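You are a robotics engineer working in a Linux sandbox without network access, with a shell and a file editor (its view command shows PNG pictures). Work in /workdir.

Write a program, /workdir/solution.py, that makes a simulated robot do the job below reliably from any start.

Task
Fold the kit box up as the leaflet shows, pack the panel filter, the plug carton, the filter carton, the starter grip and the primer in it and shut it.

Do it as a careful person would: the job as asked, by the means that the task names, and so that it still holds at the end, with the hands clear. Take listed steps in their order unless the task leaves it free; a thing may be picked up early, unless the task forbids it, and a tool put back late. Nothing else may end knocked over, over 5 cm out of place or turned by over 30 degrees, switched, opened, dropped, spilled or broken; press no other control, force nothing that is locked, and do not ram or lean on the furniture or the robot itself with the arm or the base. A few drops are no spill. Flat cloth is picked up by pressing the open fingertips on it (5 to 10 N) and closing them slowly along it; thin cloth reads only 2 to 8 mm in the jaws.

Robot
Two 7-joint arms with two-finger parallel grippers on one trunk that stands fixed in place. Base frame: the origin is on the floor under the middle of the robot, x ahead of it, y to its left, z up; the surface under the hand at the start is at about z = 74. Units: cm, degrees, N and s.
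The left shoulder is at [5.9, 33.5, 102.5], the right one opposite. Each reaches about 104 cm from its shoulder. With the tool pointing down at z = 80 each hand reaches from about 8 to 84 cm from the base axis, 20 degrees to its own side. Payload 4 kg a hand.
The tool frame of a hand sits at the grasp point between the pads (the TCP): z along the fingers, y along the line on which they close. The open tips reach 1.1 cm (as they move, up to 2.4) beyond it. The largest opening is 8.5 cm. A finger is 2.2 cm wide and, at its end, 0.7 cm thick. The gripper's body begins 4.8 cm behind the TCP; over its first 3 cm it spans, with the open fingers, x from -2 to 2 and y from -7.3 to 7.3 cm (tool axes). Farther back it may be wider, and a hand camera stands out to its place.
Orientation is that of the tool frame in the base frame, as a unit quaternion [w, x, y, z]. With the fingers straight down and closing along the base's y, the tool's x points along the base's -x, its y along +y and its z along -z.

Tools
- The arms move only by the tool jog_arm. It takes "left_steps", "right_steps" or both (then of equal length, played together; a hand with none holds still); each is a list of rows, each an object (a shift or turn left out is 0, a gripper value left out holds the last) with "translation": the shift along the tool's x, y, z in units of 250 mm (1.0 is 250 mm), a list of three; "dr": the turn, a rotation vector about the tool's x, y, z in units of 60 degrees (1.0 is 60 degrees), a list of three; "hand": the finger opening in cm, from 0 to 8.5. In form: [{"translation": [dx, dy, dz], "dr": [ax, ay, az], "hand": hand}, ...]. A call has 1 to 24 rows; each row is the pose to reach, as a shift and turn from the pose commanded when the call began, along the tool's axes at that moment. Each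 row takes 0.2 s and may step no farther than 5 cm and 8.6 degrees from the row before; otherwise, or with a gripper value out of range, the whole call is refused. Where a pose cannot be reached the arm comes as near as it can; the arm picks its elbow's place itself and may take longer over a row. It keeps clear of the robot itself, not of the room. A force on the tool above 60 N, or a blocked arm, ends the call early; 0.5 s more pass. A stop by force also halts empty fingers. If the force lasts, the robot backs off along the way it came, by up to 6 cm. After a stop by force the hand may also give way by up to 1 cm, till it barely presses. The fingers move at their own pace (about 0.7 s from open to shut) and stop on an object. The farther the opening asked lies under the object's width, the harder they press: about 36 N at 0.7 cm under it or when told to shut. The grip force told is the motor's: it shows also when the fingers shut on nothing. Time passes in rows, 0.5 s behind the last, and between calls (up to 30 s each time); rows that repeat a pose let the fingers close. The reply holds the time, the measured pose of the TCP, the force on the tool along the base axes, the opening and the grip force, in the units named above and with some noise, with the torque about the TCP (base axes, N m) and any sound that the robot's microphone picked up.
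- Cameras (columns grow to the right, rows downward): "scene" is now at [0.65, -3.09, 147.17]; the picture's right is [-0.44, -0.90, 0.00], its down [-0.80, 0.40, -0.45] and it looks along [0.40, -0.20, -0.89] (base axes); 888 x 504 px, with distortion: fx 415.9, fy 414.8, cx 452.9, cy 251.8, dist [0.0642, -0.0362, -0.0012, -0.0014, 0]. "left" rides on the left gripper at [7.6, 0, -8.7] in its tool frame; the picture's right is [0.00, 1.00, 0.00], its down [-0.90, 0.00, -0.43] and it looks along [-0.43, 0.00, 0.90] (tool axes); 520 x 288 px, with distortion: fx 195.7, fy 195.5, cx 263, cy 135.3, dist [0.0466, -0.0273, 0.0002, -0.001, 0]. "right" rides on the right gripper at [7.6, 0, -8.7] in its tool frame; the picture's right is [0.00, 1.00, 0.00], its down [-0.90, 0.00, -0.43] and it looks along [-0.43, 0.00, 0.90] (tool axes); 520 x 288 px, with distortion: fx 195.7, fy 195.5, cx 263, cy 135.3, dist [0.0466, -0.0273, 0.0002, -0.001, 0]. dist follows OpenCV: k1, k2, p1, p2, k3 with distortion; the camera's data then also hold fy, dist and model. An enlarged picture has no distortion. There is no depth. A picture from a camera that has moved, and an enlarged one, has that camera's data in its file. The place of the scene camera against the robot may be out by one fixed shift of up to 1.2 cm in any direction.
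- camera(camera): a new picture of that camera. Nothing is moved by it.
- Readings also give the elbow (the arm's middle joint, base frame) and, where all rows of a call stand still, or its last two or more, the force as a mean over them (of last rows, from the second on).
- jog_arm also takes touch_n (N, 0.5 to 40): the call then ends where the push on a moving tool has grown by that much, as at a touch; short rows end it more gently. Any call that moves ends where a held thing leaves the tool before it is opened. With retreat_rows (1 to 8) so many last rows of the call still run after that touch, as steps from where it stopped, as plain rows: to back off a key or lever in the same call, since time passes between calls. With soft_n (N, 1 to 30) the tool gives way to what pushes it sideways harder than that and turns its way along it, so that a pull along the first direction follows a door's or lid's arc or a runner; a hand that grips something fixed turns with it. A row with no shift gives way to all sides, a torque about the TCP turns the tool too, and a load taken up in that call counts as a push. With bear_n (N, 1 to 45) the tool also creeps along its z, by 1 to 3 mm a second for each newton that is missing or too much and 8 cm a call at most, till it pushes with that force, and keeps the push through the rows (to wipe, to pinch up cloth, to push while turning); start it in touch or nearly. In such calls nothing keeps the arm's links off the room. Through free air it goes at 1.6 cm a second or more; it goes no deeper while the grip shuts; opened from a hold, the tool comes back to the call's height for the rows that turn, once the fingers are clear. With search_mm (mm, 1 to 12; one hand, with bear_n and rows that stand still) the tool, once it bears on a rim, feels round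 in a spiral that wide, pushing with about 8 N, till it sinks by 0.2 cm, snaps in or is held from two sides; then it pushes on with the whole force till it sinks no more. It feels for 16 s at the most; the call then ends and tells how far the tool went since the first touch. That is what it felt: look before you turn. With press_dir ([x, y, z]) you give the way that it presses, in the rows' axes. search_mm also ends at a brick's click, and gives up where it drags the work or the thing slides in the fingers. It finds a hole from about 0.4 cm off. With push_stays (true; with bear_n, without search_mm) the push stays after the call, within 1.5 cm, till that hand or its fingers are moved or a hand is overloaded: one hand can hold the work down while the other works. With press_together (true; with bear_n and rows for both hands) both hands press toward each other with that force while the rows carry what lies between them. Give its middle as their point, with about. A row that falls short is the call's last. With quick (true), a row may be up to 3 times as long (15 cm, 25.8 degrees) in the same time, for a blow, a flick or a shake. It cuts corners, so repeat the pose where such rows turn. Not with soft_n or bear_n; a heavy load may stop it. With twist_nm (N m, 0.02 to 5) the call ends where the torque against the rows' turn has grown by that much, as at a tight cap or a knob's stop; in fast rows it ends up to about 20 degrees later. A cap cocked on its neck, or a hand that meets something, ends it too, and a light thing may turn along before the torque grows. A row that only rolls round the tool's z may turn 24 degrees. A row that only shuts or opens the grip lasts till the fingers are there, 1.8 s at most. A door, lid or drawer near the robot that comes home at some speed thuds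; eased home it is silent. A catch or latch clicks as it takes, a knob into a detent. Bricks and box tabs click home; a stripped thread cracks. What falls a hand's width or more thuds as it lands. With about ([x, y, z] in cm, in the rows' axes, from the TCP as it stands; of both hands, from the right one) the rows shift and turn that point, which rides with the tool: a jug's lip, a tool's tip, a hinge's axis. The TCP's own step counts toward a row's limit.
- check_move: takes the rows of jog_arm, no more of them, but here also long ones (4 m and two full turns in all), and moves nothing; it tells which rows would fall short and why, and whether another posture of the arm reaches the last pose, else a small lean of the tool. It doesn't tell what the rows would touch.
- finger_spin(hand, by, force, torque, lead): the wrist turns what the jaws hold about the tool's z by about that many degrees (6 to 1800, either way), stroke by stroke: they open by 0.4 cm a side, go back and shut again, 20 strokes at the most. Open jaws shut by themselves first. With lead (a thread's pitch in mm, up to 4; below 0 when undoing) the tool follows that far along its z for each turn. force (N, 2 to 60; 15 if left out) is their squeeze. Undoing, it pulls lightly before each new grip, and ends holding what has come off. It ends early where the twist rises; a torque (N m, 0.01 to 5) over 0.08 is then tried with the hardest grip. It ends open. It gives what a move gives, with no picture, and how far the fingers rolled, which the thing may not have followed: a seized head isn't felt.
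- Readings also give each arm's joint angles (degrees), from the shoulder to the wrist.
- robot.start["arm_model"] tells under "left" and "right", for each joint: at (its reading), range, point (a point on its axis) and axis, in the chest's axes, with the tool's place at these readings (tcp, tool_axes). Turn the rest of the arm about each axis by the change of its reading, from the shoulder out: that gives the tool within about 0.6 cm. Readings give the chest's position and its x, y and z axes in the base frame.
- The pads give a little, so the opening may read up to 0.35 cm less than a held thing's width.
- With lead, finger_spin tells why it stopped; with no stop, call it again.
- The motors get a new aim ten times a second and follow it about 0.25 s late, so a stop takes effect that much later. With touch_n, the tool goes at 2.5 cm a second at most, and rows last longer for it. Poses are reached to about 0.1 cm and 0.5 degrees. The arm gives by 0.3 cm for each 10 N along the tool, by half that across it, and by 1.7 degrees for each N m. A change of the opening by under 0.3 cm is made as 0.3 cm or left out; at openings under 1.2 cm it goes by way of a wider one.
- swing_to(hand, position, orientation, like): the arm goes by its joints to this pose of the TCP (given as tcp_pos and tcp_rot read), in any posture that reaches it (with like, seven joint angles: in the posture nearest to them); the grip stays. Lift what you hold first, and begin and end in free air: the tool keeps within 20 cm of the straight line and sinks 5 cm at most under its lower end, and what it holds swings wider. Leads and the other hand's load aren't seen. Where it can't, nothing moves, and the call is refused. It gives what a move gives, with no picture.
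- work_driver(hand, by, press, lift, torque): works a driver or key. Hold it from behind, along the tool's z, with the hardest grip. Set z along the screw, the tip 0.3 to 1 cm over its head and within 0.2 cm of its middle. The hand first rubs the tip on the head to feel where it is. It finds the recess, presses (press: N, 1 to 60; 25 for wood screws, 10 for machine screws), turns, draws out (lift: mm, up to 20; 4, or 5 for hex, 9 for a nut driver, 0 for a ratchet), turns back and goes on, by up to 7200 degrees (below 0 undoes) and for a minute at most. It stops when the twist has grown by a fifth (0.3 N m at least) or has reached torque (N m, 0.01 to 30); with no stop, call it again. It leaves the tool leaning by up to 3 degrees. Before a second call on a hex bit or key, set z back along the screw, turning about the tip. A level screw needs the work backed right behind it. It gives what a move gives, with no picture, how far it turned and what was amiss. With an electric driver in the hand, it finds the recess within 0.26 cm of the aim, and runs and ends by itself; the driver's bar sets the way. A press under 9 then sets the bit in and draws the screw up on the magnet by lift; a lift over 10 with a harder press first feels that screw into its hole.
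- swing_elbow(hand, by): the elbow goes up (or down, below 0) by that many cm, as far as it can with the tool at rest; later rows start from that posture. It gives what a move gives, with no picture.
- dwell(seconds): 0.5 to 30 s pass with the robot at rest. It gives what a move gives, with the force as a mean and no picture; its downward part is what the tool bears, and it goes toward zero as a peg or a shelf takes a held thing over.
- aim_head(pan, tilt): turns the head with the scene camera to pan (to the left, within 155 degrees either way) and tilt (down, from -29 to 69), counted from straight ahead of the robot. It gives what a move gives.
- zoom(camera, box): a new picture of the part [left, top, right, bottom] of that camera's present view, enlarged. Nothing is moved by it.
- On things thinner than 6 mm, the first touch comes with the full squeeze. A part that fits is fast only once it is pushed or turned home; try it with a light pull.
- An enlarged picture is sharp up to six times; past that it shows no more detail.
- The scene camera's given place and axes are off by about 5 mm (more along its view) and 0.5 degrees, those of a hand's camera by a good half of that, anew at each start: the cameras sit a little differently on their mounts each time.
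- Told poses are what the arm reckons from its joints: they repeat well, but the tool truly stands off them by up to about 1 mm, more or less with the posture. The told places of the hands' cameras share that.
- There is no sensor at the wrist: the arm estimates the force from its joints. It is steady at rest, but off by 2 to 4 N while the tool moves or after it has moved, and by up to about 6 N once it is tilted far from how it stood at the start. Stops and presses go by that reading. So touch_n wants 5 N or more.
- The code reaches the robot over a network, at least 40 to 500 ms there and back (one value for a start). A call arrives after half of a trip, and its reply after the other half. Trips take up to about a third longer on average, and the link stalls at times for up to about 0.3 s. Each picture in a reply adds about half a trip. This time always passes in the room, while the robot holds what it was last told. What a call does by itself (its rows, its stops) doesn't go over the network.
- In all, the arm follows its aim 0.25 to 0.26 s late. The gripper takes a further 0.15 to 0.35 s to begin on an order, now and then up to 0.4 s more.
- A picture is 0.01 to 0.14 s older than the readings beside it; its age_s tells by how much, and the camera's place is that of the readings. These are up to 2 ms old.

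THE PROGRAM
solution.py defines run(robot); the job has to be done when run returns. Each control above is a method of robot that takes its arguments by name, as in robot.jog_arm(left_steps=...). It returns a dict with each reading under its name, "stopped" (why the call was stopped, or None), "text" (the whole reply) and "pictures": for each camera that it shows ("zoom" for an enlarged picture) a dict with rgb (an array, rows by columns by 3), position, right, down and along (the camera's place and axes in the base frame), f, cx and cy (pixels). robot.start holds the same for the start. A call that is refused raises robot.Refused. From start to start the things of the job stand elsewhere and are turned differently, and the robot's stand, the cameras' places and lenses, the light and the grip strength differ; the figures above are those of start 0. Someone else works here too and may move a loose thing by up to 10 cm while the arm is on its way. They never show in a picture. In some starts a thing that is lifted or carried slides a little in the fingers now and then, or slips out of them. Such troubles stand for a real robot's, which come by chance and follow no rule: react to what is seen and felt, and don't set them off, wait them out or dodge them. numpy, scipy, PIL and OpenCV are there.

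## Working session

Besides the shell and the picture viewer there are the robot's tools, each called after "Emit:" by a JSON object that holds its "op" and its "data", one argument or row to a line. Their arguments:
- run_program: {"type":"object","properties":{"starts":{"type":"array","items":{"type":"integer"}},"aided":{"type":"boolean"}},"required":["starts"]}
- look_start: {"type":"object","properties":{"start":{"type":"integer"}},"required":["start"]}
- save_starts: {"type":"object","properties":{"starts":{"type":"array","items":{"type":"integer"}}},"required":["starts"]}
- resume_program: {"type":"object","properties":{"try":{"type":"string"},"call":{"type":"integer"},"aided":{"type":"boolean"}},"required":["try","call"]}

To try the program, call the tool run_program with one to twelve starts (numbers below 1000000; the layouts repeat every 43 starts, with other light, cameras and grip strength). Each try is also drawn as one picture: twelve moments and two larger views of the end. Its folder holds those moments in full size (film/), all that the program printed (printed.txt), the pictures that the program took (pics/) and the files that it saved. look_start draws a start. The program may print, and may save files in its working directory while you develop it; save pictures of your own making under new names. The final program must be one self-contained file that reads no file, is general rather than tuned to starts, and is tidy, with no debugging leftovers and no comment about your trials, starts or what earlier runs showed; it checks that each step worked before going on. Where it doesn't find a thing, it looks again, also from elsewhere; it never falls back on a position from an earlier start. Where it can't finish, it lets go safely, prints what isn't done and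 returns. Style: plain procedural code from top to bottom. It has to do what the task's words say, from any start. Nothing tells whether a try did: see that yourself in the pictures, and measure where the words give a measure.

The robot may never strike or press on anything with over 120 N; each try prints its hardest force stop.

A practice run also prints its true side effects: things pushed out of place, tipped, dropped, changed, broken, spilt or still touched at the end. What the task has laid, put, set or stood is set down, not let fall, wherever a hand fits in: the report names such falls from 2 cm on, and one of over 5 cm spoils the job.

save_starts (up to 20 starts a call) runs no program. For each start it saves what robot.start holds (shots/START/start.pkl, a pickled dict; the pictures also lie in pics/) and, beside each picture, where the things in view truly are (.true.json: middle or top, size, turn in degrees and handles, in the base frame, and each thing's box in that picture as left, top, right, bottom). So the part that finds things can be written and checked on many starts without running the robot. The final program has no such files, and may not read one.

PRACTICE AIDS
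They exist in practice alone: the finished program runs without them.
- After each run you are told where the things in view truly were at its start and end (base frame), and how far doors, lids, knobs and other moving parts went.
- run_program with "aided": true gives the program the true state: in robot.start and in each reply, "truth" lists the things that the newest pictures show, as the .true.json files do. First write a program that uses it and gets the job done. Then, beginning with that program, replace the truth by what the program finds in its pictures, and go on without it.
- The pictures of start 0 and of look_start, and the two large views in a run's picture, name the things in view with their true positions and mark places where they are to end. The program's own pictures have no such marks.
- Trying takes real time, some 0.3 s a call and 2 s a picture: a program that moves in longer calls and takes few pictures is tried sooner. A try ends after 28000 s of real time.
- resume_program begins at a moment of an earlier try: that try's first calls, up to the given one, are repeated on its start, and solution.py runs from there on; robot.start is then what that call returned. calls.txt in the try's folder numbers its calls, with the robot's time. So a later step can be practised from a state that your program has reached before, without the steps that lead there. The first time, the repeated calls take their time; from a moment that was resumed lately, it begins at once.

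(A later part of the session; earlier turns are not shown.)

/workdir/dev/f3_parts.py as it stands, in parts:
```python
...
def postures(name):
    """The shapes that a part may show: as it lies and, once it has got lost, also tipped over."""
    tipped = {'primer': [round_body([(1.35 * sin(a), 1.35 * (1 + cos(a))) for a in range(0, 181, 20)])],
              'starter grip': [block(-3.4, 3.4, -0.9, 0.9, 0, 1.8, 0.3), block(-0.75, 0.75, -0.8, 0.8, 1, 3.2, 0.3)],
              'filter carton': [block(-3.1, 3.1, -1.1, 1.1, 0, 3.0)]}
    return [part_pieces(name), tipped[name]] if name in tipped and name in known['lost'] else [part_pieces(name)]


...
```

Emit:
{"op": "resume_program", "data": {
  "try": "runs/062_start43",
  "call": 328,
  "aided": true
}}

```text
start 43: the program ran to its end; ended at 1112 s after 245 calls; force stops 0; side effects: kit primer was dropped, not set down; primer was let fall 5 cm into its place; picture: runs/078_start43/film.png
truly, at the start (base frame, cm): kit box middle [55.0, -4.2, 74.1], turned -86.0 degrees; panel filter middle [71.6, 16.7, 75.0], turned -123.0 degrees; kit box inside top [55.1, -4.2, 74.3], turned -86.0 degrees; plug carton middle [31.6, 13.5, 75.1], turned -118.0 degrees; filter carton middle [60.3, -26.2, 75.1], turned -30.0 degrees; starter grip middle [36.2, -39.3, 74.9], turned 13.0 degrees; primer middle [56.4, 20.5, 75.1], turned -22.0 degrees; kit box left side middle [54.2, 7.9, 74.1], turned to 0.0 degrees (shut 90.0, open 0.0); kit box left front ear middle [44.5, 7.3, 74.1], turned to -0.0 degrees (shut 90.0, open 0.0); kit box left back ear middle [63.8, 8.5, 74.1], turned to 0.0 degrees (shut 90.0, open 0.0); kit box right front ear middle [46.0, -16.8, 74.1], turned to -0.0 degrees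 (shut 90.0, open 0.0); kit box right side middle [55.7, -16.3, 74.1], turned to 0.0 degrees (shut 90.0, open 0.0); kit box right back ear middle [65.2, -15.7, 74.1], turned to 0.0 degrees (shut 90.0, open 0.0); kit box front wall middle [45.3, -4.8, 74.1], turned to -0.0 degrees (shut 90.0, open 0.0); kit box wall top middle [42.6, -4.9, 74.1], turned to -0.0 degrees (shut 90.0, open 0.0); kit box left lid wing middle [73.3, 8.0, 74.1], turned to 0.0 degrees (shut 90.0, open 0.0)
truly, at the end (base frame, cm): kit box middle [44.7, -4.7, 74.1], turned -99.0 degrees; panel filter middle [43.7, 0.2, 75.3], turned -9.0 degrees; kit box inside top [44.9, -4.7, 74.3], turned -99.0 degrees; plug carton middle [48.9, -1.3, 75.4], turned -99.0 degrees; filter carton middle [42.0, -9.6, 75.4], turned -12.0 degrees; starter grip middle [47.2, -9.5, 75.2], turned 81.0 degrees; primer middle [41.2, -12.4, 75.4], turned 86.0 degrees; kit box right side middle [43.3, -14.3, 76.6], turned to 88.5 degrees (shut 90.0, open 0.0); kit box right lid wing middle [59.2, -16.2, 82.2], turned to 88.6 degrees (shut 90.0, open 0.0)
truly, parts that move: kit box left side turns from 90 (shut) to 0 (open) degrees: 0 at the start, 0 to 88.6 on the way, 88.6 at the end; kit box left front ear turns from 90 (shut) to 0 (open) degrees: -0 at the start, -0 to -0 on the way, -0 at the end; kit box left back ear turns from 90 (shut) to 0 (open) degrees: 0 at the start, 0 to 83.5 on the way, 83.3 at the end; kit box right front ear turns from 90 (shut) to 0 (open) degrees: -0 at the start, -0 to -0 on the way, -0 at the end; kit box right side turns from 90 (shut) to 0 (open) degrees: 0 at the start, 0 to 88.7 on the way, 88.5 at the end; kit box right back ear turns from 90 (shut) to 0 (open) degrees: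 0 at the start, 0 to 83.8 on the way, 83.6 at the end; kit box front wall turns from 90 (shut) to 0 (open) degrees: -0 at the start, -0 to 90.5 on the way, 89.7 at the end; kit box wall top turns from 90 (shut) to 0 (open) degrees: -0 at the start, -0 to 74.3 on the way, 74.3 at the end
342 Trouble on the way to pack the primer: dropped for the test.
361 Trouble on the way to pack the primer: dropped for the test.
380 Trouble on the way to pack the primer: dropped for the test.
477 Trouble on the way to pack the primer: the fingers do not get round the primer.
571 Trouble on the way to pack the primer: the fingers do not get round the primer.
573 Not done: pack the primer; shut the lid.
573 end t=1112
```

```bash
cd /workdir; ./lg 078 | grep -v LOC | cut -c1-200
```

```text
328 === STEP 11 pack the primer
329 GRASP primer ('left', [56.3, 20.4, 76.9], 183, [0, 0, -1], 2.3, 4.1)
331 GRASP primer ('left', [56.2, 20.4, 76.9], 181, [0, 0, -1], 2.3, 4.1)
338 HELD primer True [0.1, -0, 0] 0
342 PRINT dropped primer ([0.2, -2.3, 56.2], 75.4, 153)
342 PRINT Trouble on the way to pack the primer: dropped for the test.
345 === STEP 11 pack the primer
348 PART primer scene err 0.74 0 tilt 153
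348 GRASP primer ('right', [42.2, -4.3, 77.2], 84, [0, 0, -1], 2.8, 4.6)
350 PART primer right err 0.27 0 tilt 153
350 GRASP primer ('right', [41.9, -4.6, 77.4], 60, [-0.13, 0.22, -0.97], 2.8, 4.6)
357 HELD primer True [0.2, 0.2, 0] 153
361 PRINT dropped primer ([-17.9, -6.3, 258.1], 75.1, 0)
361 PRINT Trouble on the way to pack the primer: dropped for the test.
363 === STEP 11 pack the primer
366 GRASP primer ('left', [40.9, 14.8, 76.9], 180, [0, 0, -1], 2.8, 4.6)
368 GRASP primer ('left', [40.9, 14.7, 76.9], 178, [0, 0, -1], 2.8, 4.6)
376 HELD primer True [0, 0, 0] 0
380 PRINT dropped primer ([8.2, -3.2, 184.3], 75.4, 162)
380 PRINT Trouble on the way to pack the primer: dropped for the test.
383 === STEP 11 pack the primer
386 PART primer scene err 0.85 0 tilt 162
386 GRASP primer None
386 GRASP primer None
386 DRAG primer [8.9, -2.7, 140.7] -> [8.8, -4.2, 140.7]
394   TXT stopped in row 8 (right hand): the force on the tool changed by as much as was asked; the commanded pose now lies on the row's line, as far along as the tool got
397 PART primer right err 0.61 0 tilt 153
399 GRASP primer None
399 GRASP primer None
399 DRAG primer [8.3, -4, 104.7] -> [8.3, -2.5, 104.7]
407   TXT stopped in row 14 (right hand): the force on the tool changed by as much as was asked; the commanded pose now lies on the row's line, as far along as the tool got
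412 GRASP primer None
412 GRASP primer None
412 DRAG primer [8.2, -3, 98.3] -> [8.2, -4.5, 98.3]
420   TXT stopped in row 15 (right hand): the force on the tool changed by as much as was asked; the commanded pose now lies on the row's line, as far along as the tool got
423 PART primer right err 0.57 0 tilt 153
425 GRASP primer None
425 GRASP primer None
425 DRAG primer [8.2, -4, 115.5] -> [8.3, -2.5, 115.5]
433   TXT stopped in row 16 (right hand): the force on the tool changed by as much as was asked; the commanded pose now lies on the row's line, as far along as the tool got
438 GRASP primer None
438 GRASP primer None
438 DRAG primer [8.3, -3, 100.8] -> [8.2, -4.5, 100.8]
446   TXT stopped in row 15 (right hand): the force on the tool changed by as much as was asked; the commanded pose now lies on the row's line, as far along as the tool got
449 PART primer right err 0.58 0 tilt 153
451 GRASP primer None
451 GRASP primer None
451 DRAG primer [8.2, -4, 115] -> [8.3, -2.5, 115]
459   TXT stopped in row 14 (right hand): the force on the tool changed by as much as was asked; the commanded pose now lies on the row's line, as far along as the tool got
464 GRASP primer None
464 GRASP primer None
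464 DRAG primer [8.2, -3, 109.2] -> [8.3, -1.5, 109.2]
472   TXT stopped in row 16 (right hand): the force on the tool changed by as much as was asked; the commanded pose now lies on the row's line, as far along as the tool got
477 PRINT Trouble on the way to pack the primer: the fingers do not get round the primer.
479 === STEP 11 pack the primer
480 GRASP primer None
480 GRASP primer None
480 DRAG primer [8.2, -3.1, 106.8] -> [8.2, -4.6, 106.8]
488   TXT stopped in row 15 (right hand): the force on the tool changed by as much as was asked; the commanded pose now lies on the row's line, as far along as the tool got
491 PART primer right err 0.41 0 tilt 142
493 GRASP primer None
493 GRASP primer None
493 DRAG primer [8.1, -4.1, 103.1] -> [8.5, -2.7, 103.1]
501   TXT stopped in row 16 (right hand): the force on the tool changed by as much as was asked; the commanded pose now lies on the row's line, as far along as the tool got
506 GRASP primer None
506 GRASP primer None
506 DRAG primer [8.3, -2.7, 98.7] -> [8.1, -4.2, 98.7]
514   TXT stopped in row 16 (right hand): the force on the tool changed by as much as was asked; the commanded pose now lies on the row's line, as far along as the tool got
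519 GRASP primer None
519 GRASP primer None
519 DRAG primer [8.3, -2.7, 104.3] -> [8.1, -4.2, 104.3]
527   TXT stopped in row 15 (right hand): the force on the tool changed by as much as was asked; the commanded pose now lies on the row's line, as far along as the tool got
530 PART primer right err 0.45 0 tilt 142
532 GRASP primer None
532 GRASP primer None
532 DRAG primer [8.1, -3.8, 99.5] -> [8.2, -2.3, 99.5]
540   TXT stopped in row 15 (right hand): the force on the tool changed by as much as was asked; the commanded pose now lies on the row's line, as far along as the tool got
545 GRASP primer None
545 GRASP primer None
545 DRAG primer [8.3, -2.4, 97.7] -> [8.1, -3.9, 97.7]
553   TXT stopped in row 15 (right hand): the force on the tool changed by as much as was asked; the commanded pose now lies on the row's line, as far along as the tool got
558 GRASP primer None
558 GRASP primer None
558 DRAG primer [8.3, -2.4, 100.9] -> [8.1, -3.9, 100.9]
566   TXT stopped in row 16 (right hand): the force on the tool changed by as much as was asked; the commanded pose now lies on the row's line, as far along as the tool got
571 PRINT Trouble on the way to pack the primer: the fingers do not get round the primer.
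573 PRINT Not done: pack the primer; shut the lid.
573 PRINT end t=1112
```

```bash
cd /workdir; grep -l "left the tool" runs/*/log.txt | while read f; do echo "$f: $(grep -A1 'left the tool' $f | grep -o '\. [a-z_]*/[a-z_]*' | tr '\n' ' ')"; done | grep -E "carry|put|pick" | tail -20; echo; grep -l "PACKED primer" runs/*/log.txt | wc -l; grep -h "HELD" runs/*/log.txt | wc -l;  grep -h "HELD.*False" runs/*/log.txt | wc -l
```

```text
runs/057_start14/log.txt: . fold_front_wall/roll_front_wall . fold_front_wall/grip . fold_front_wall/park . put/carry_to 
runs/062_start57/log.txt: . fold_front_wall/roll_front_wall . put/carry_to . put/carry_to 
runs/075_start50/log.txt: . dropping/carry_to . dropping/carry_to 

28
202
11
```

```bash
cd /workdir; sed -n 1,404p dev/f6_job.py
```

```text
# ---------------------------------------------------------------- making room for the work

def find_blank():
    """Turn the head until the scene camera shows the flat blank. Gives the picture."""
    for pan in (0, 25, -25):
        note(known['robot'].aim_head(pan=pan, tilt=55))
        picture = look('scene')
        known['pan'], known['box'] = pan, search_box(picture, {}, np.arange(-180, 180, 4))
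        if fit_box(picture, known['box'], {})[1] > 0.4:
            return picture
    raise RuntimeError('the blank is not found')


def survey():
    """Find the blank, the parts, the leaflet and the table's edge, and true the cameras up on the blank."""
    move_both({hand: [(frame([40, -38 * SIDE[hand], TABLE + 30], known['aims'][hand][:3, :3]), 8.5)] for hand in SIDE})
    for hand in SIDE:
        unwind(hand)
    overview = find_blank()
    known['scene size'] = overview['light'].shape[::-1]
    known['leaflet'] = find_leaflet(overview)
    pictures = [look_closer(box_points(4))]
    x, y = np.clip(known['box'][:2], [44, -3], [53, 12])
    for side in (20, 190):
        views = {hand: [frame([x - nearer, y - 15 * SIDE[hand], TABLE + 23], headed(hand, side)) for nearer in (0, 3, 6)]
                 for hand in SIDE}
        move_both({hand: flight(hand, off_leaflet(views[hand]), 23) for hand in SIDE}, step=4.5, hold=2)
        pictures += [look(hand) for hand in SIDE]
    calibrate(pictures, known['box'])
    overview = prepared(overview, 'scene')
    known['leaflet'], known['edge'] = find_leaflet(overview), find_table_edge(overview)
    look_for_parts(PARTS)


def choose_place(stage, bother):
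    """The best place for the box in a stage of the work, if it is worth the bother, and the parts in the way to it."""
    here = known['box']
    grid = np.zeros((400, 400), np.uint8)
    frames = panel_frames(here, known['folds'])
    shapes = [carry(np.linalg.inv(on_table(here)) @ frames[name], at_height(panel[3], 0))[:, :2] for name, panel in PANELS.items()]
    shapes += [np.array([(s * x0, y0), (s * x1, y0), (s * x1, y1), (s * x0, y1)]) for x0, x1, y0, y1 in stage['spots'] for s in (-1, 1)]
    for shape in shapes:
        cv2.fillPoly(grid, [np.round(shape * 4 + 200).astype(np.int32)], 1)
    room = cv2.distanceTransform(1 - grid, cv2.DIST_L2, 5) / 4
    loose = [name for name in known['parts'] if name not in known['packed']]
    points = [part_points(name)[::3] for name in loose]
    owners = np.repeat(loose, [len(p) for p in points])
    points = np.vstack(points + [np.zeros((0, 3))])
    leaflet = cKDTree(known['leaflet'])
    balls = np.array([(s * x, y, z, r) for x, y, z, r in stage['balls'] for s in (-1, 1)])

    def in_the_way(place):
        near = np.zeros(len(points), bool)
        for t in (0.25, 0.5, 0.75, 1):
            cells = np.clip(np.round(carry(np.linalg.inv(on_table(between(here, place, t))), points)[:, :2] * 4 + 200), 0, 399)
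            near |= room[cells[:, 1].astype(int), cells[:, 0].astype(int)] < (0.6 if t == 1 else 0.3)
        return sorted(set(owners[near]))

    def drawbacks(place):
        pose = on_table(place)
        strained = min(max(wrist_strain(hand, carry(pose, [SIDE[hand] * x, y, z]))
                           for hand, wrists in zip(hands, stage['wrists']) for x, y, z in wrists)
                       for hands in OTHER.items())
        y, from_edge, from_robot = stage['front']
        too_near = max(known['edge'] + from_edge - carry(pose, [(-9.7, y, 0), (9.7, y, 0)])[:, 0].min(),
                       from_robot - carry(pose, [0, y, 0])[0])
        on_leaflet = (balls[:, 3] - leaflet.query(carry(pose, balls[:, :3]))[0]).max()
        return (5 * strained + 5 * max(0, too_near) + 3 * max(0, on_leaflet)
                + 0.6 * max(0, abs(place[2] + 90) - 10) + 0.5 * max(0, abs(place[1] - 5) - 9)
                + 0.1 * np.linalg.norm((place - here) * [1, 1, 0.3]) + bother * (place is not here))

    places = [here] + [np.array([x, y, yaw]) for x in np.arange(40, 57.0) for y in range(-8, 19, 2) for yaw in range(-105, -74, 5)]
    ranked = sorted(((drawbacks(place), place) for place in places), key=lambda pair: pair[0])[:400]
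    place = min(ranked, key=lambda pair: pair[0] + 4 * len(in_the_way(pair[1])))[1]
    taken = np.argwhere(grid[::4, ::4])[:, ::-1] - 50.0
    return place, in_the_way(place), np.vstack([carry(on_table(between(here, place, t)), at_height(taken, 0))[:, :2] for t in (0, 0.5, 1)])


def far_hand():
    """The hand on the side that is away from the leaflet."""
    return 'left' if known['leaflet'][:, 1].mean() <= 0 else 'right'


def slide_box(goal):
    """Pinch a standing wall and slide the box along the table by it."""
    hand = far_hand()
    if known['folds'].get('front wall') == 90:
        free = pinched = (0, -6.85)
        axes, shut = lean(camera=(SIDE[hand], 0, 0)), 0.7
    else:
        free, pinched = (10.1 * SIDE[hand], 0), (9.55 * SIDE[hand], 0)
        axes, shut = lean(), 0

    def at(z):
        return tip([*free, z], axes, 3.5)

    travel(hand, at(9.6), 3.5)
    locate_box()
    move(hand, [at(9.6), at(6.2)])
    lower(hand, at(2.8))
    grip(hand, shut, hold=2)
    start, known['box'] = known['box'], goal
    move(hand, [tip([*pinched, 2.8], axes, 3.5, between(start, goal, t)) for t in (0.25, 0.5, 0.75, 1)],
         step=1, turn=3, hold=1)
    grip(hand, 3.5)
    move(hand, [at(7)])
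    park(hand)
    locate_box()


def make_room(stage):
    """Bring the box to where the arms can do this stage, after setting aside the parts that are in the way."""
    bother = 1000 if stage == 'first side' else 1.5
    for _ in range(9):
        look_for_parts([name for name in PARTS if name not in known['packed']])
        locate_box()
        place, in_the_way, taken = choose_place(STAGES[stage], bother)
        if in_the_way:
            set_aside(in_the_way[0], taken)
        elif place is known['box']:
            return
        else:
            slide_box(place)
            bother *= 1.7
    raise RuntimeError('the box does not get to a place with room to work')


# ---------------------------------------------------------------- folding

def hold(hand, y, against=(0, 0)):
    """Pin the card to the table with closed fingers, leaning aside and braced against a push from one side."""
    s = SIDE[hand]
    point = np.array([2.5 * s, y, 0.88])
    leans = [rot([0, 0, 1], -s * swing) @ lean(-32 * s, 0, (s, 0, 0)) for swing in (0, 15, 30, 45)]
    axes = on_table(known['box'])[:3, :3].T @ off_leaflet([tip(point + [0, 0, 5], axes) for axes in leans])[:3, :3]
    travel(hand, tip(point + [0, 0, 9], axes), 0)
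    locate_box()
    move(hand, [tip(point + [0, 0, z], axes) for z in (9, 0.6)], hold=2)
    idle, push = force(hand), np.zeros(3)
    for share in (0.5, 1, 1):
        point += (push - share * np.array([-4 * against[0], -4 * against[1], 24])) / 14
        move(hand, [tip(point, axes)], step=0.6, hold=2)
        push = force(hand) - idle
    known['holding'].add(hand)
    if push[2] < 15:
        raise RuntimeError('the %s hand does not bear on the card' % hand)
    move(hand, [tip(point, axes)], hold=2, bear_n=float(idle[2] + 24), press_dir=(-axes[2]).tolist(), push_stays=True)


def look_from_side(hand, y):
    """A picture of the box from a hand beside it, level with this Y."""
    s = SIDE[hand]
    travel(hand, tip([17 * s, y, 14], lean(-20 * s, 0, (s, 0, 0)), 8.5), 8.5, hold=3)
    picture = look(hand)
    park(hand)
    return picture


def bend(hand, name, along, length, top, push):
    """Fold a panel up to the angle top with the back of a finger, from where it stands, and let it spring back.

    A flat panel is first raised by friction on its edge, which may hook under the fingertip; so it is
    then taken anew with its edge higher up on the finger.
    """
    _, point, direction, _ = PANELS[name]
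    outward = np.array([-direction[1], direction[0], 0.0])
    origin = np.array([*point, 0.0]) + along * np.abs([*direction, 0])
    axes = lean(camera=(0, 1, 0) if outward[0] else (SIDE[hand], 0, 0))
    now, last = known['folds'].get(name, 0), top if top < 95 else 60

    def at(out, up):
        return tip(origin + outward * (out + 0.65) + [0, 0, up], axes)

    def along_edge(first, last, below):
        return [at(length * cos(a) - (push if a <= 40 else 1.0), max(length * sin(a) - below(a), -0.15))
                for a in (*range(0, 71, 10), top) if first <= a <= last]

    out, up = length * cos(now) + (0.55 if now < 8 else 1.0), max(length * sin(now) - 1, -0.15)
    travel(hand, at(out, 7), 0)
    move(hand, [at(out, up + 3.2)])
    lower(hand, at(out, up + 1.1))
    move(hand, [at(out, up + 1.1)], hold=1)
    origin -= np.clip(fingertip(hand) - (origin + outward * (out + 0.65) + [0, 0, up + 1.1]), -0.3, 0.3)
    move(hand, [at(out, up)], step=0.6, hold=2)
    if now < 8:
        idle = force(hand) @ outward
        move(hand, along_edge(0, 40, lambda a: 0.15), step=0.4, hold=2)
        if force(hand) @ outward - idle < 2:
            move(hand, [at(length + 1, 4), at(length + 1, 7)])
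            return
        move(hand, along_edge(50, last, lambda a: np.interp(a, [40, 80], [0.15, 0.4])), step=0.5, hold=2)
        now = known['folds'][name] = 0.6 * (last - 18)
        if top > last:
            move(hand, [at(0.5 * length + 1, 0.9 * length), at(length + 0.8, 2.5), at(length + 0.8, length * sin(now) - 1)], step=1)
    radius = 0.78 * length
    over = [at(radius * cos(a) + 0.15 * sin(a), 0.15 + radius * sin(a) - 0.15 * cos(a))
            for a in (*range(90, top, 15), top) if top > last]
    if now < 32 or over:
        move(hand, along_edge(now - 5, last, lambda a: 1.0) + [at(0.1 * length, 0.8 * length)] * bool(over) + over, step=0.5, hold=2)
    away = 1.5 if over else 2.8
    move(hand, over[::-1] + [at(1.5, 0.85 * length), at(away, 0.85 * length), at(away, 7)], step=1.2)
    known['folds'][name] = 0.6 * (min(top, 160) - 13)


def fold_up(hand, name, along, length, top, least):
    """Fold a panel over until it stays at the least angle by itself."""
    locate_box()
    for attempt in range(4):
        if known['folds'].get(name, 0) < least:
            bend(hand, name, along, length, top, 1.0 + 0.15 * attempt + 0.2 * (length < 4.5))
            if name.endswith('side') and known['folds'].get(name, 0) > 60:
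                known['folds'].update({f'{hand} {end} ear': -28 for end in ('front', 'back')})
            from_above = look(hand)
            park(hand)
            fold_angle([locate_box(), from_above], name, 0, 110)
    if known['folds'][name] < least:
        raise RuntimeError('the %s does not stay up' % name)


def fold_sides():
    """Fold the sides up. The first one serves as a handle to bring the box to a good place for the rest."""
    for hand, stage in ((far_hand(), 'first side'), (OTHER[far_hand()], 'walls')):
        if known['folds'].get(hand + ' side', 0) < 72:
            make_room(stage)
            hold(OTHER[hand], 0, against=(SIDE[hand], 0))
            fold_up(hand, hand + ' side', 0, 4.9, 168, 72)
            park(OTHER[hand])


def sweep_ear(hand, end):
    """Push an ear round the side's end, then open the fingers astride the side and sweep the ear flat against it.

    The fingertips lead and stay low: a push higher up would draw the side inward and jam the ear on the floor.
    """
    s, e = SIDE[hand], 1 if end == 'back' else -1

    def at(out, beyond, tilt, z=0.9):
        return tip([s * (9.65 + out), e * (6.82 + beyond), z], lean(-s * tilt))

    def astride(beyond, z=0.8):
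        return tip([s * 9.35, e * (6.82 + beyond), z], lean(0, -8 * e), 3), 3

    def behind_ear(angle):
        gap = 1.25 * abs(cos(angle)) + 1.1 * abs(sin(angle)) + 0.15
        return at(0.2 - 3.9 * sin(angle) + gap * cos(angle), 3.9 * cos(angle) + gap * sin(angle),
                  np.interp(angle, [30, 90], [22, 0]))

    travel(hand, at(3.6, 0.3, 22, 8), 0)
    move(hand, [at(3.6, 0.3, 22)])
    move(hand, [behind_ear(angle) for angle in range(-30, 61, 15)], step=1)
    move(hand, [astride(3.3)], step=0.7, hold=3)
    move(hand, [astride(-3.2)], step=1, hold=1)
    move(hand, [astride(3.3), astride(3.6, 8)], step=1.5)
    known['folds'][f'{hand} {end} ear'] = 82


def fold_ears():
    make_room('walls')
    for hand in ('left', 'right'):
        hold(OTHER[hand], 0)
        for attempt in range(4):
            picture = locate_box()
            for end in ('front', 'back'):
                fold_angle([picture], f'{hand} {end} ear', -45, 110)
            undone = [end for end in ('front', 'back') if known['folds'][f'{hand} {end} ear'] < 68]
            if not undone:
                break
            if attempt == 3:
                raise RuntimeError('the %s ears do not stay in' % hand)
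            for end in undone:
                sweep_ear(hand, end)
            park(hand)
        park(OTHER[hand])


def lift_front_wall(hand):
    """Pinch the standing inner wall and raise the front wall by it, so that a finger will get under it."""
    def at(angle, width):
        fold = np.array([-7.17 - 4.92 * cos(angle) - 0.64 * cos(angle + 3), 0.15 + 4.92 * sin(angle) + 0.64 * sin(angle + 3)])
        y, z = fold + 2.2 * np.array([sin(angle / 2), cos(angle / 2)])
        return tip([0, y, z], lean(0, -angle / 2, (SIDE[hand], 0, 0))), width

    start = at(0, 0)[0]
    travel(hand, raised(start, 6), 4.5)
    move(hand, [start])
    grip(hand, 0)
    if opening(hand) < 0.15:
        raise RuntimeError('the inner wall is not between the fingers')
    move(hand, [at(angle, 0) for angle in range(5, 56, 10)], step=0.6, hold=1)
    move(hand, [at(angle, 0) for angle in range(45, 24, -10)], step=0.8)
    grip(hand, 4.5, hold=0)
    move(hand, [known['aims'][hand] @ frame([0, 0, -6])])
    known['folds']['front wall'] = 25
    park(hand)
    if fold_angle([locate_box()], 'front wall', 0, 80) < 14:
        raise RuntimeError('the front wall does not stay off the table')


def roll_front_wall(hand):
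    """Stand the front wall up with one finger, roll the inner wall over the ears with the other, and pinch the two."""
    def at(y, z, tilt, width=8.5):
        axes = lean(0, tilt, (SIDE[hand], 0, 0))
        return tip(np.array([0, y, z]) + axes[:, 1] * np.sign(axes[1, 1]) * max(width, 1.1) / 2, axes, width), width

    travel(hand, at(-14, 7, 30)[0], 8.5, hold=2)
    move(hand, [at(-13.5, 1, 30)], hold=1)
    move(hand, [at(-11.6, 1, 30), at(-10.9, 2, 32), at(-10.1, 2.9, 34), at(-9.1, 3.8, 36), at(-7.1, 4.5, 38)], step=0.5, hold=1)
    move(hand, [at(-7.1, 4.5, 38, width) for width in np.linspace(8.5, 3.5, 13)], hold=3)
    move(hand, [at(-7.4, 3.9, 30, 3.5), at(-7.4, 3, 18, 3.5)], step=0.4, turn=4, hold=1)
    move(hand, [at(-7.4, 2.6, 4, 3.5)], step=0.4, turn=4, hold=1)
    move(hand, [at(-7.35, 2.3, 0, width) for width in (3.1, 2.7, 2.3, 1.9)], step=0.4, hold=3)
    move(hand, [at(-7.35, 1.9, 0, 1.5), at(-7.35, 1.4, 0, 0.2)], step=0.3, hold=12)
    if not 0.6 < opening(hand) < 2.3:
        raise RuntimeError('the inner wall is not rolled in')


def press_tabs_home(hand):
    """Press on the inner edge of the wall that the other hand pinches, harder by steps, until both tabs have clicked.

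    A finger that slides off the edge is set farther out the next time, and one that presses in vain farther in.
    """
    s = SIDE[hand]
    axes = lean(-32 * s, -10, (s, 0, 0))
    move(hand, [tip(point, axes) for point in ([2.5 * s, 3, 3], [3 * s, 2, 9], [6 * s, -6.5, 8.5])], hold=2)
    known['holding'].discard(hand)
    known['aims'][hand] = measured(hand)
    y = fingertip(OTHER[hand])[1] + 0.28
    for _ in range(3):
        move(hand, [tip([6 * s, y, 6.8], axes)], hold=2)
        idle = force(hand)
        for z in (5.6, 4.9, 4.4, 4, 3.7, 3.4, 3.2):
            move(hand, [tip([6 * s, y, z], axes)], step=0.3, hold=3)
            slid_off = fingertip(hand)[2] < 5.4
            if known['clicks'] >= 2 or slid_off or np.linalg.norm(force(hand) - idle) > 43:
                break
        move(hand, [tip([6 * s, y, 6.8], axes)], step=0.6)
        if known['clicks'] >= 2:
            return
        y += -0.3 if slid_off else 0.2
    raise RuntimeError('the tabs have not clicked home')


def measure_front(hand):
    """Look from the side how the front wall and the inner wall stand."""
    pictures = [locate_box(), look_from_side(hand, -11)]
    stands = [{'front wall': wall, 'wall top': top, 'inner wall': inner} for inner in range(0, 121, 8)
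              for wall, top in [(wall, 0) for wall in range(0, 65, 8)] + [(wall, 25) for wall in range(30, 71, 8)]]
    fit_folds(pictures, 'inner wall', stands)
    fold_angle([locate_box(), pictures[1]], 'front wall', 0, 80)


def fold_front_wall():
    hand = 'left' if carry(on_table(known['box']), [0, -26, 0])[1] > 0 else 'right'
    if known['clicks'] < 2:
        if 'front wall' in known['folds']:
            measure_front(hand)
        make_room('walls')
        hold(OTHER[hand], 3, against=(0, -1))
        if known['folds'].get('front wall', 0) < 14:
            known['folds']['front wall'] = 0
            fold_up(hand, 'inner wall', 0, 4.72, 162, 62)
            lift_front_wall(hand)
        roll_front_wall(hand)
        press_tabs_home(OTHER[hand])
    known['folds'].update({'front wall': 90, 'wall top': 80, 'inner wall': 100, 'left side': 89, 'right side': 89,
                           'left front ear': 90, 'right front ear': 90})
    grip(hand, 3.5)
    park(*SIDE)


def on_tray(x, angle, out, up):
    """A point that lies out from the back wall's crease and up from the floor of the tray tipped by this angle."""
    return np.array([x, 7.15 - out * cos(angle) + up * sin(angle), 0.15 + out * sin(angle) + up * cos(angle)])


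def tip_tray(hand):
    """Fold the back wall: with the lid pinned down, crank the tray up over that crease and let it spring back."""
    def at(angle, out):
        return tip(on_tray(2 * SIDE[hand], angle, out, 1.6) - [0, 0.65, 0], lean(camera=(SIDE[hand], 0, 0)))

    now = known['folds'].get('back wall', 0)
    travel(hand, raised(at(now, 16.5), 6), 0)
    move(hand, [raised(at(now, 16.5), 2)])
    lower(hand, at(now, 16.5))
    move(hand, [at(angle, 13.85) for angle in np.linspace(now, 91, 16)], step=0.8, hold=2)
    move(hand, [at(angle, 14) for angle in range(85, 39, -9)] + [at(38, 17)], step=1.2)
    known['folds'].update({'back wall': 36, 'tipped': True})


def lower_tray(hand):
    """Press the tipped tray down flat, which raises the lid."""
    def at(angle):
        return tip(on_tray(3 * SIDE[hand], angle, 14, 5.1), lean())

    start = known['folds']['back wall'] + 6
    travel(hand, raised(at(start), 4), 0)
    move(hand, [at(angle) for angle in np.linspace(start, 0, 9)], step=1, hold=2)
    move(hand, [raised(at(0), 5)])
    known['folds']['tipped'] = False
    park(hand)
```

```bash
cd /workdir
./mk tries=5; cat sm
```

```text
#!/bin/bash
# short digest of runs: troubles, placements, odd stops
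for d in /workdir/runs/$1*; do echo "## $(basename $d)"; grep -E "PRINT|PLACE|TXT|False|missed" $d/log.txt | grep -v "heard: click, click\|force on the tool changed" | cut -c1-170 | sed 's/\.0\b//g; s/; the commanded pose.*//'; done
```

Emit:
{"op": "run_program", "data": {
  "starts": [87,89,90,92,95,97,98,99,100,102,104,105],
  "aided": true
}}

```text
start 87: the program ran to its end; ended at 772 s after 403 calls; force stops 0; side effects: none; picture: runs/079_start87/film.png
truly, at the start (base frame, cm): kit box middle [46.1, 0.8, 74.1], turned -82.0 degrees; panel filter middle [51.6, 23.2, 75.0], turned 106.0 degrees; kit box inside top [46.3, 0.9, 74.3], turned -82.0 degrees; plug carton middle [74.6, 29.0, 75.1], turned -123.0 degrees; filter carton middle [54.5, -21.9, 75.1], turned -43.0 degrees; starter grip middle [35.8, -23.8, 74.9], turned -128.0 degrees; primer middle [44.3, 25.3, 75.1], turned -82.0 degrees; kit box left back ear middle [54.0, 14.1, 74.1], turned to 0.0 degrees (shut 90.0, open 0.0); kit box right side middle [47.7, -11.2, 74.1], turned to 0.0 degrees (shut 90.0, open 0.0); kit box left lid wing middle [63.5, 14.3, 74.1], turned to 0.0 degrees (shut 90.0, open 0.0); kit box right back ear middle [57.2, -9.9, 74.1], turned to 0.0 degrees (shut 90.0, open 0.0); kit box left side middle [44.5, 12.9, 74.1], turned to 0.0 degrees (shut 90.0, open 0.0); kit box right front ear middle [38.1, -12.4, 74.1], turned to -0.0 degrees (shut 90.0, open 0.0); kit box right lid wing middle [66.4, -7.6, 74.1], turned to 0.0 degrees (shut 90.0, open 0.0); kit box back wall middle [55.7, 2.1, 74.1], turned to -0.0 degrees (shut 90.0, open 0.0); kit box front wall middle [36.6, -0.4, 74.1], turned to -0.0 degrees (shut 90.0, open 0.0)
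truly, at the end (base frame, cm): kit box middle [43.2, 3.9, 74.1], turned -78.0 degrees; panel filter middle [40.8, 8.1, 75.3], turned -168.0 degrees; kit box inside top [43.4, 3.9, 74.3], turned -78.0 degrees; plug carton middle [46.0, 8.6, 75.4], turned -77.0 degrees; filter carton middle [42.5, -1.7, 75.4], turned 12.0 degrees; starter grip middle [47.2, 0.6, 75.2], turned -77.0 degrees; primer middle [41.8, 2.7, 75.4], turned -159.0 degrees; kit box left side middle [41.1, 13.3, 76.6], turned to 89.6 degrees (shut 90.0, open 0.0); kit box right side middle [45.3, -5.6, 76.6], turned to 89.6 degrees (shut 90.0, open 0.0); kit box left lid wing middle [41.7, 13.0, 77.0], turned to 89.0 degrees (shut 90.0, open 0.0); kit box right lid wing middle [45.7, -5.0, 77.0], turned to 89.1 degrees (shut 90.0, open 0.0); kit box right front ear middle [38.0, -4.2, 76.6], turned to 89.6 degrees (shut 90.0, open 0.0); kit box left front ear middle [35.1, 9.0, 76.6], turned to 89.6 degrees (shut 90.0, open 0.0); kit box left back ear middle [48.4, 12.1, 76.6], turned to 89.8 degrees (shut 90.0, open 0.0); kit box right back ear middle [51.4, -1.4, 76.6], turned to 89.8 degrees (shut 90.0, open 0.0); kit box wall top middle [36.5, 2.4, 79.1], turned to 75.6 degrees (shut 90.0, open 0.0)
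truly, parts that move: kit box left back ear turns from 90 (shut) to 0 (open) degrees: 0 at the start, -39 to 157.1 on the way, 89.8 at the end; kit box right side turns from 90 (shut) to 0 (open) degrees: 0 at the start, 0 to 148.9 on the way, 89.6 at the end; kit box left lid wing turns from 90 (shut) to 0 (open) degrees: 0 at the start, 0 to 169.6 on the way, 89 at the end; kit box right back ear turns from 90 (shut) to 0 (open) degrees: 0 at the start, -34.1 to 155.9 on the way, 89.8 at the end; kit box left side turns from 90 (shut) to 0 (open) degrees: 0 at the start, 0 to 150.2 on the way, 89.6 at the end; kit box right front ear turns from 90 (shut) to 0 (open) degrees: -0 at the start, -34.2 to 156.5 on the way, 89.6 at the end; kit box right lid wing turns from 90 (shut) to 0 (open) degrees: 0 at the start, 0 to 170.9 on the way, 89.1 at the end; kit box back wall turns from 90 (shut) to 0 (open) degrees: -0 at the start, -0 to 90.5 on the way, 87.8 at the end
403 The kit box is folded, packed and shut.
403 end t=770

start 89: the program ran to its end; ended at 926 s after 415 calls; force stops 0; side effects: none; picture: runs/079_start89/film.png
truly, at the start (base frame, cm): kit box middle [53.9, 1.5, 74.1], turned -122.0 degrees; panel filter middle [48.1, 30.2, 75.0], turned 32.0 degrees; kit box inside top [54.0, 1.4, 74.3], turned -122.0 degrees; plug carton middle [35.9, 25.9, 75.1], turned -99.0 degrees; filter carton middle [37.5, -17.5, 75.1], turned 131.0 degrees; starter grip middle [60.6, -26.9, 74.9], turned -85.0 degrees; primer middle [71.3, 15.4, 75.1], turned -112.0 degrees; kit box right back ear middle [55.6, -13.9, 74.1], turned to 0.0 degrees (shut 90.0, open 0.0); kit box right side middle [47.5, -8.8, 74.1], turned to 0.0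 degrees (shut 90.0, open 0.0); kit box right lid wing middle [64.2, -18.0, 74.1], turned to 0.0 degrees (shut 90.0, open 0.0); kit box left front ear middle [52.0, 16.9, 74.1], turned to -0.0 degrees (shut 90.0, open 0.0); kit box right front ear middle [39.2, -3.6, 74.1], turned to -0.0 degrees (shut 90.0, open 0.0); kit box back wall middle [62.0, -3.6, 74.1], turned to -0.0 degrees (shut 90.0, open 0.0); kit box lid middle [69.8, -8.4, 74.1], turned to -0.0 degrees (shut 90.0, open 0.0); kit box left side middle [60.3, 11.8, 74.1], turned to 0.0 degrees (shut 90.0, open 0.0); kit box front wall middle [45.7, 6.6, 74.1], turned to -0.0 degrees (shut 90.0, open 0.0)
truly, at the end (base frame, cm): kit box middle [44.2, -2.1, 74.1], turned -101.0 degrees; kit box inside top [44.3, -2.2, 74.3], turned -101.0 degrees; kit box right side middle [42.3, -11.6, 76.6], turned to 89.5 degrees (shut 90.0, open 0.0); kit box right lid wing middle [42.8, -11.2, 77.0], turned to 90.6 degrees (shut 90.0, open 0.0); kit box left side middle [46.1, 7.4, 76.6], turned to 89.5 degrees (shut 90.0, open 0.0); kit box left lid wing middle [46.5, 6.8, 77.0], turned to 90.6 degrees (shut 90.0, open 0.0); kit box right front ear middle [36.1, -7.4, 76.6], turned to 89.6 degrees (shut 90.0, open 0.0); kit box right back ear middle [49.5, -10.3, 76.6], turned to 89.8 degrees (shut 90.0, open 0.0); kit box left back ear middle [52.3, 3.3, 76.6], turned to 89.8 degrees (shut 90.0, open 0.0); kit box wall top middle [37.5, -0.8, 79.1], turned to 75.2 degrees (shut 90.0, open 0.0); kit box lid middle [44.9, -2.3, 78.8], turned to 94.2 degrees (shut 90.0, open 0.0); kit box inner wall middle [37.8, -0.8, 76.8], turned to 103.7 degrees (shut 90.0, open 0.0); kit box front wall middle [37.1, -0.7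, 76.6], turned to 89.6 degrees (shut 90.0, open 0.0); kit box lid flap middle [38.3, -0.9, 76.6], turned to 85.6 degrees (shut 90.0, open 0.0); kit box back wall middle [51.3, -3.6, 76.6], turned to 87.5 degrees (shut 90.0, open 0.0)
truly, parts that move: kit box right back ear turns from 90 (shut) to 0 (open) degrees: 0 at the start, -39.7 to 155.2 on the way, 89.8 at the end; kit box right side turns from 90 (shut) to 0 (open) degrees: 0 at the start, 0 to 150.3 on the way, 89.5 at the end; kit box right lid wing turns from 90 (shut) to 0 (open) degrees: 0 at the start, 0 to 171.3 on the way, 90.6 at the end; kit box left front ear turns from 90 (shut) to 0 (open) degrees: -0 at the start, -29 to 158.2 on the way, 89.6 at the end; kit box right front ear turns from 90 (shut) to 0 (open) degrees: -0 at the start, -39.8 to 156.9 on the way, 89.6 at the end; kit box back wall turns from 90 (shut) to 0 (open) degrees: -0 at the start, -0.1 to 90.5 on the way, 87.5 at the end; kit box lid turns from 90 (shut) to 0 (open) degrees: -0 at the start, -0 to 94.2 on the way, 94.2 at the end; kit box left side turns from 90 (shut) to 0 (open) degrees: 0 at the start, 0 to 147.4 on the way, 89.5 at the end
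415 The kit box is folded, packed and shut.
415 end t=923

start 90: the program ran to its end; ended at 881 s after 434 calls; force stops 0; side effects: none; picture: runs/079_start90/film.png
truly, at the start (base frame, cm): kit box middle [42.8, 16.9, 74.1], turned -103.0 degrees; panel filter middle [47.4, 37.5, 75.0], turned -94.0 degrees; kit box inside top [42.9, 16.9, 74.3], turned -103.0 degrees; plug carton middle [35.9, 37.9, 75.1], turned 20.0 degrees; filter carton middle [32.8, -19.3, 75.1], turned 25.0 degrees; starter grip middle [47.7, -16.7, 74.9], turned -161.0 degrees; primer middle [76.7, 19.6, 75.1], turned 24.0 degrees; kit box right side middle [40.0, 5.1, 74.1], turned to 0.0 degrees (shut 90.0, open 0.0); kit box left side middle [45.6, 28.7, 74.1], turned to 0.0 degrees (shut 90.0, open 0.0); kit box right front ear middle [30.5, 7.4, 74.1], turned to -0.0 degrees (shut 90.0, open 0.0); kit box right back ear middle [49.3, 3.0, 74.1], turned to 0.0 degrees (shut 90.0, open 0.0); kit box left front ear middle [36.1, 31.0, 74.1], turned to -0.0 degrees (shut 90.0, open 0.0); kit box left back ear middle [54.9, 26.5, 74.1], turned to 0.0 degrees (shut 90.0, open 0.0); kit box right lid wing middle [58.7, 1.8, 74.1], turned to 0.0 degrees (shut 90.0, open 0.0); kit box left lid wing middle [63.8, 23.3, 74.1], turned to 0.0 degrees (shut 90.0, open 0.0); kit box front wall middle [33.4, 19.2, 74.1], turned to -0.0 degrees (shut 90.0, open 0.0)
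truly, at the end (base frame, cm): kit box middle [44.1, 9.8, 74.1], turned -83.0 degrees; panel filter middle [42.2, 14.2, 75.3], turned 7.0 degrees; kit box inside top [44.2, 9.9, 74.3], turned -83.0 degrees; plug carton middle [47.1, 13.9, 75.4], turned -83.0 degrees; filter carton middle [43.1, 4.2, 75.4], turned 7.0 degrees; starter grip middle [48.0, 6.1, 75.2], turned -83.0 degrees; primer middle [42.6, 8.5, 75.4], turned -54.0 degrees; kit box left side middle [42.8, 19.4, 76.6], turned to 89.7 degrees (shut 90.0, open 0.0); kit box left lid wing middle [43.4, 19.0, 76.9], turned to 89.9 degrees (shut 90.0, open 0.0); kit box right side middle [45.3, 0.3, 76.6], turned to 89.7 degrees (shut 90.0, open 0.0); kit box right lid wing middle [45.7, 0.7, 76.9], turned to 88.9 degrees (shut 90.0, open 0.0); kit box right front ear middle [38.1, 2.3, 76.6], turned to 89.6 degrees (shut 90.0, open 0.0); kit box left front ear middle [36.4, 15.7, 76.6], turned to 89.6 degrees (shut 90.0, open 0.0); kit box left back ear middle [50.0, 17.6, 76.6], turned to 89.8 degrees (shut 90.0, open 0.0); kit box right back ear middle [51.7, 3.9, 76.6], turned to 89.8 degrees (shut 90.0, open 0.0); kit box wall top middle [37.3, 9.0, 79.1], turned to 77.3 degrees (shut 90.0, open 0.0)
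truly, parts that move: kit box right side turns from 90 (shut) to 0 (open) degrees: 0 at the start, 0 to 149.5 on the way, 89.7 at the end; kit box left side turns from 90 (shut) to 0 (open) degrees: 0 at the start, 0 to 151.6 on the way, 89.7 at the end; kit box right front ear turns from 90 (shut) to 0 (open) degrees: -0 at the start, -36.7 to 158.7 on the way, 89.6 at the end; kit box right back ear turns from 90 (shut) to 0 (open) degrees: 0 at the start, -36.6 to 157.1 on the way, 89.8 at the end; kit box left front ear turns from 90 (shut) to 0 (open) degrees: -0 at the start, -44.4 to 157.8 on the way, 89.6 at the end; kit box left back ear turns from 90 (shut) to 0 (open) degrees: 0 at the start, -44.3 to 155 on the way, 89.8 at the end; kit box right lid wing turns from 90 (shut) to 0 (open) degrees: 0 at the start, 0 to 169.5 on the way, 88.9 at the end; kit box left lid wing turns from 90 (shut) to 0 (open) degrees: 0 at the start, 0 to 172 on the way, 89.9 at the end
341 Trouble on the way to pack the panel filter: the panel filter does not lie in its place.
434 The kit box is folded, packed and shut.
434 end t=878

start 92: the program ran to its end; ended at 901 s after 417 calls; force stops 0; side effects: none; picture: runs/079_start92/film.png
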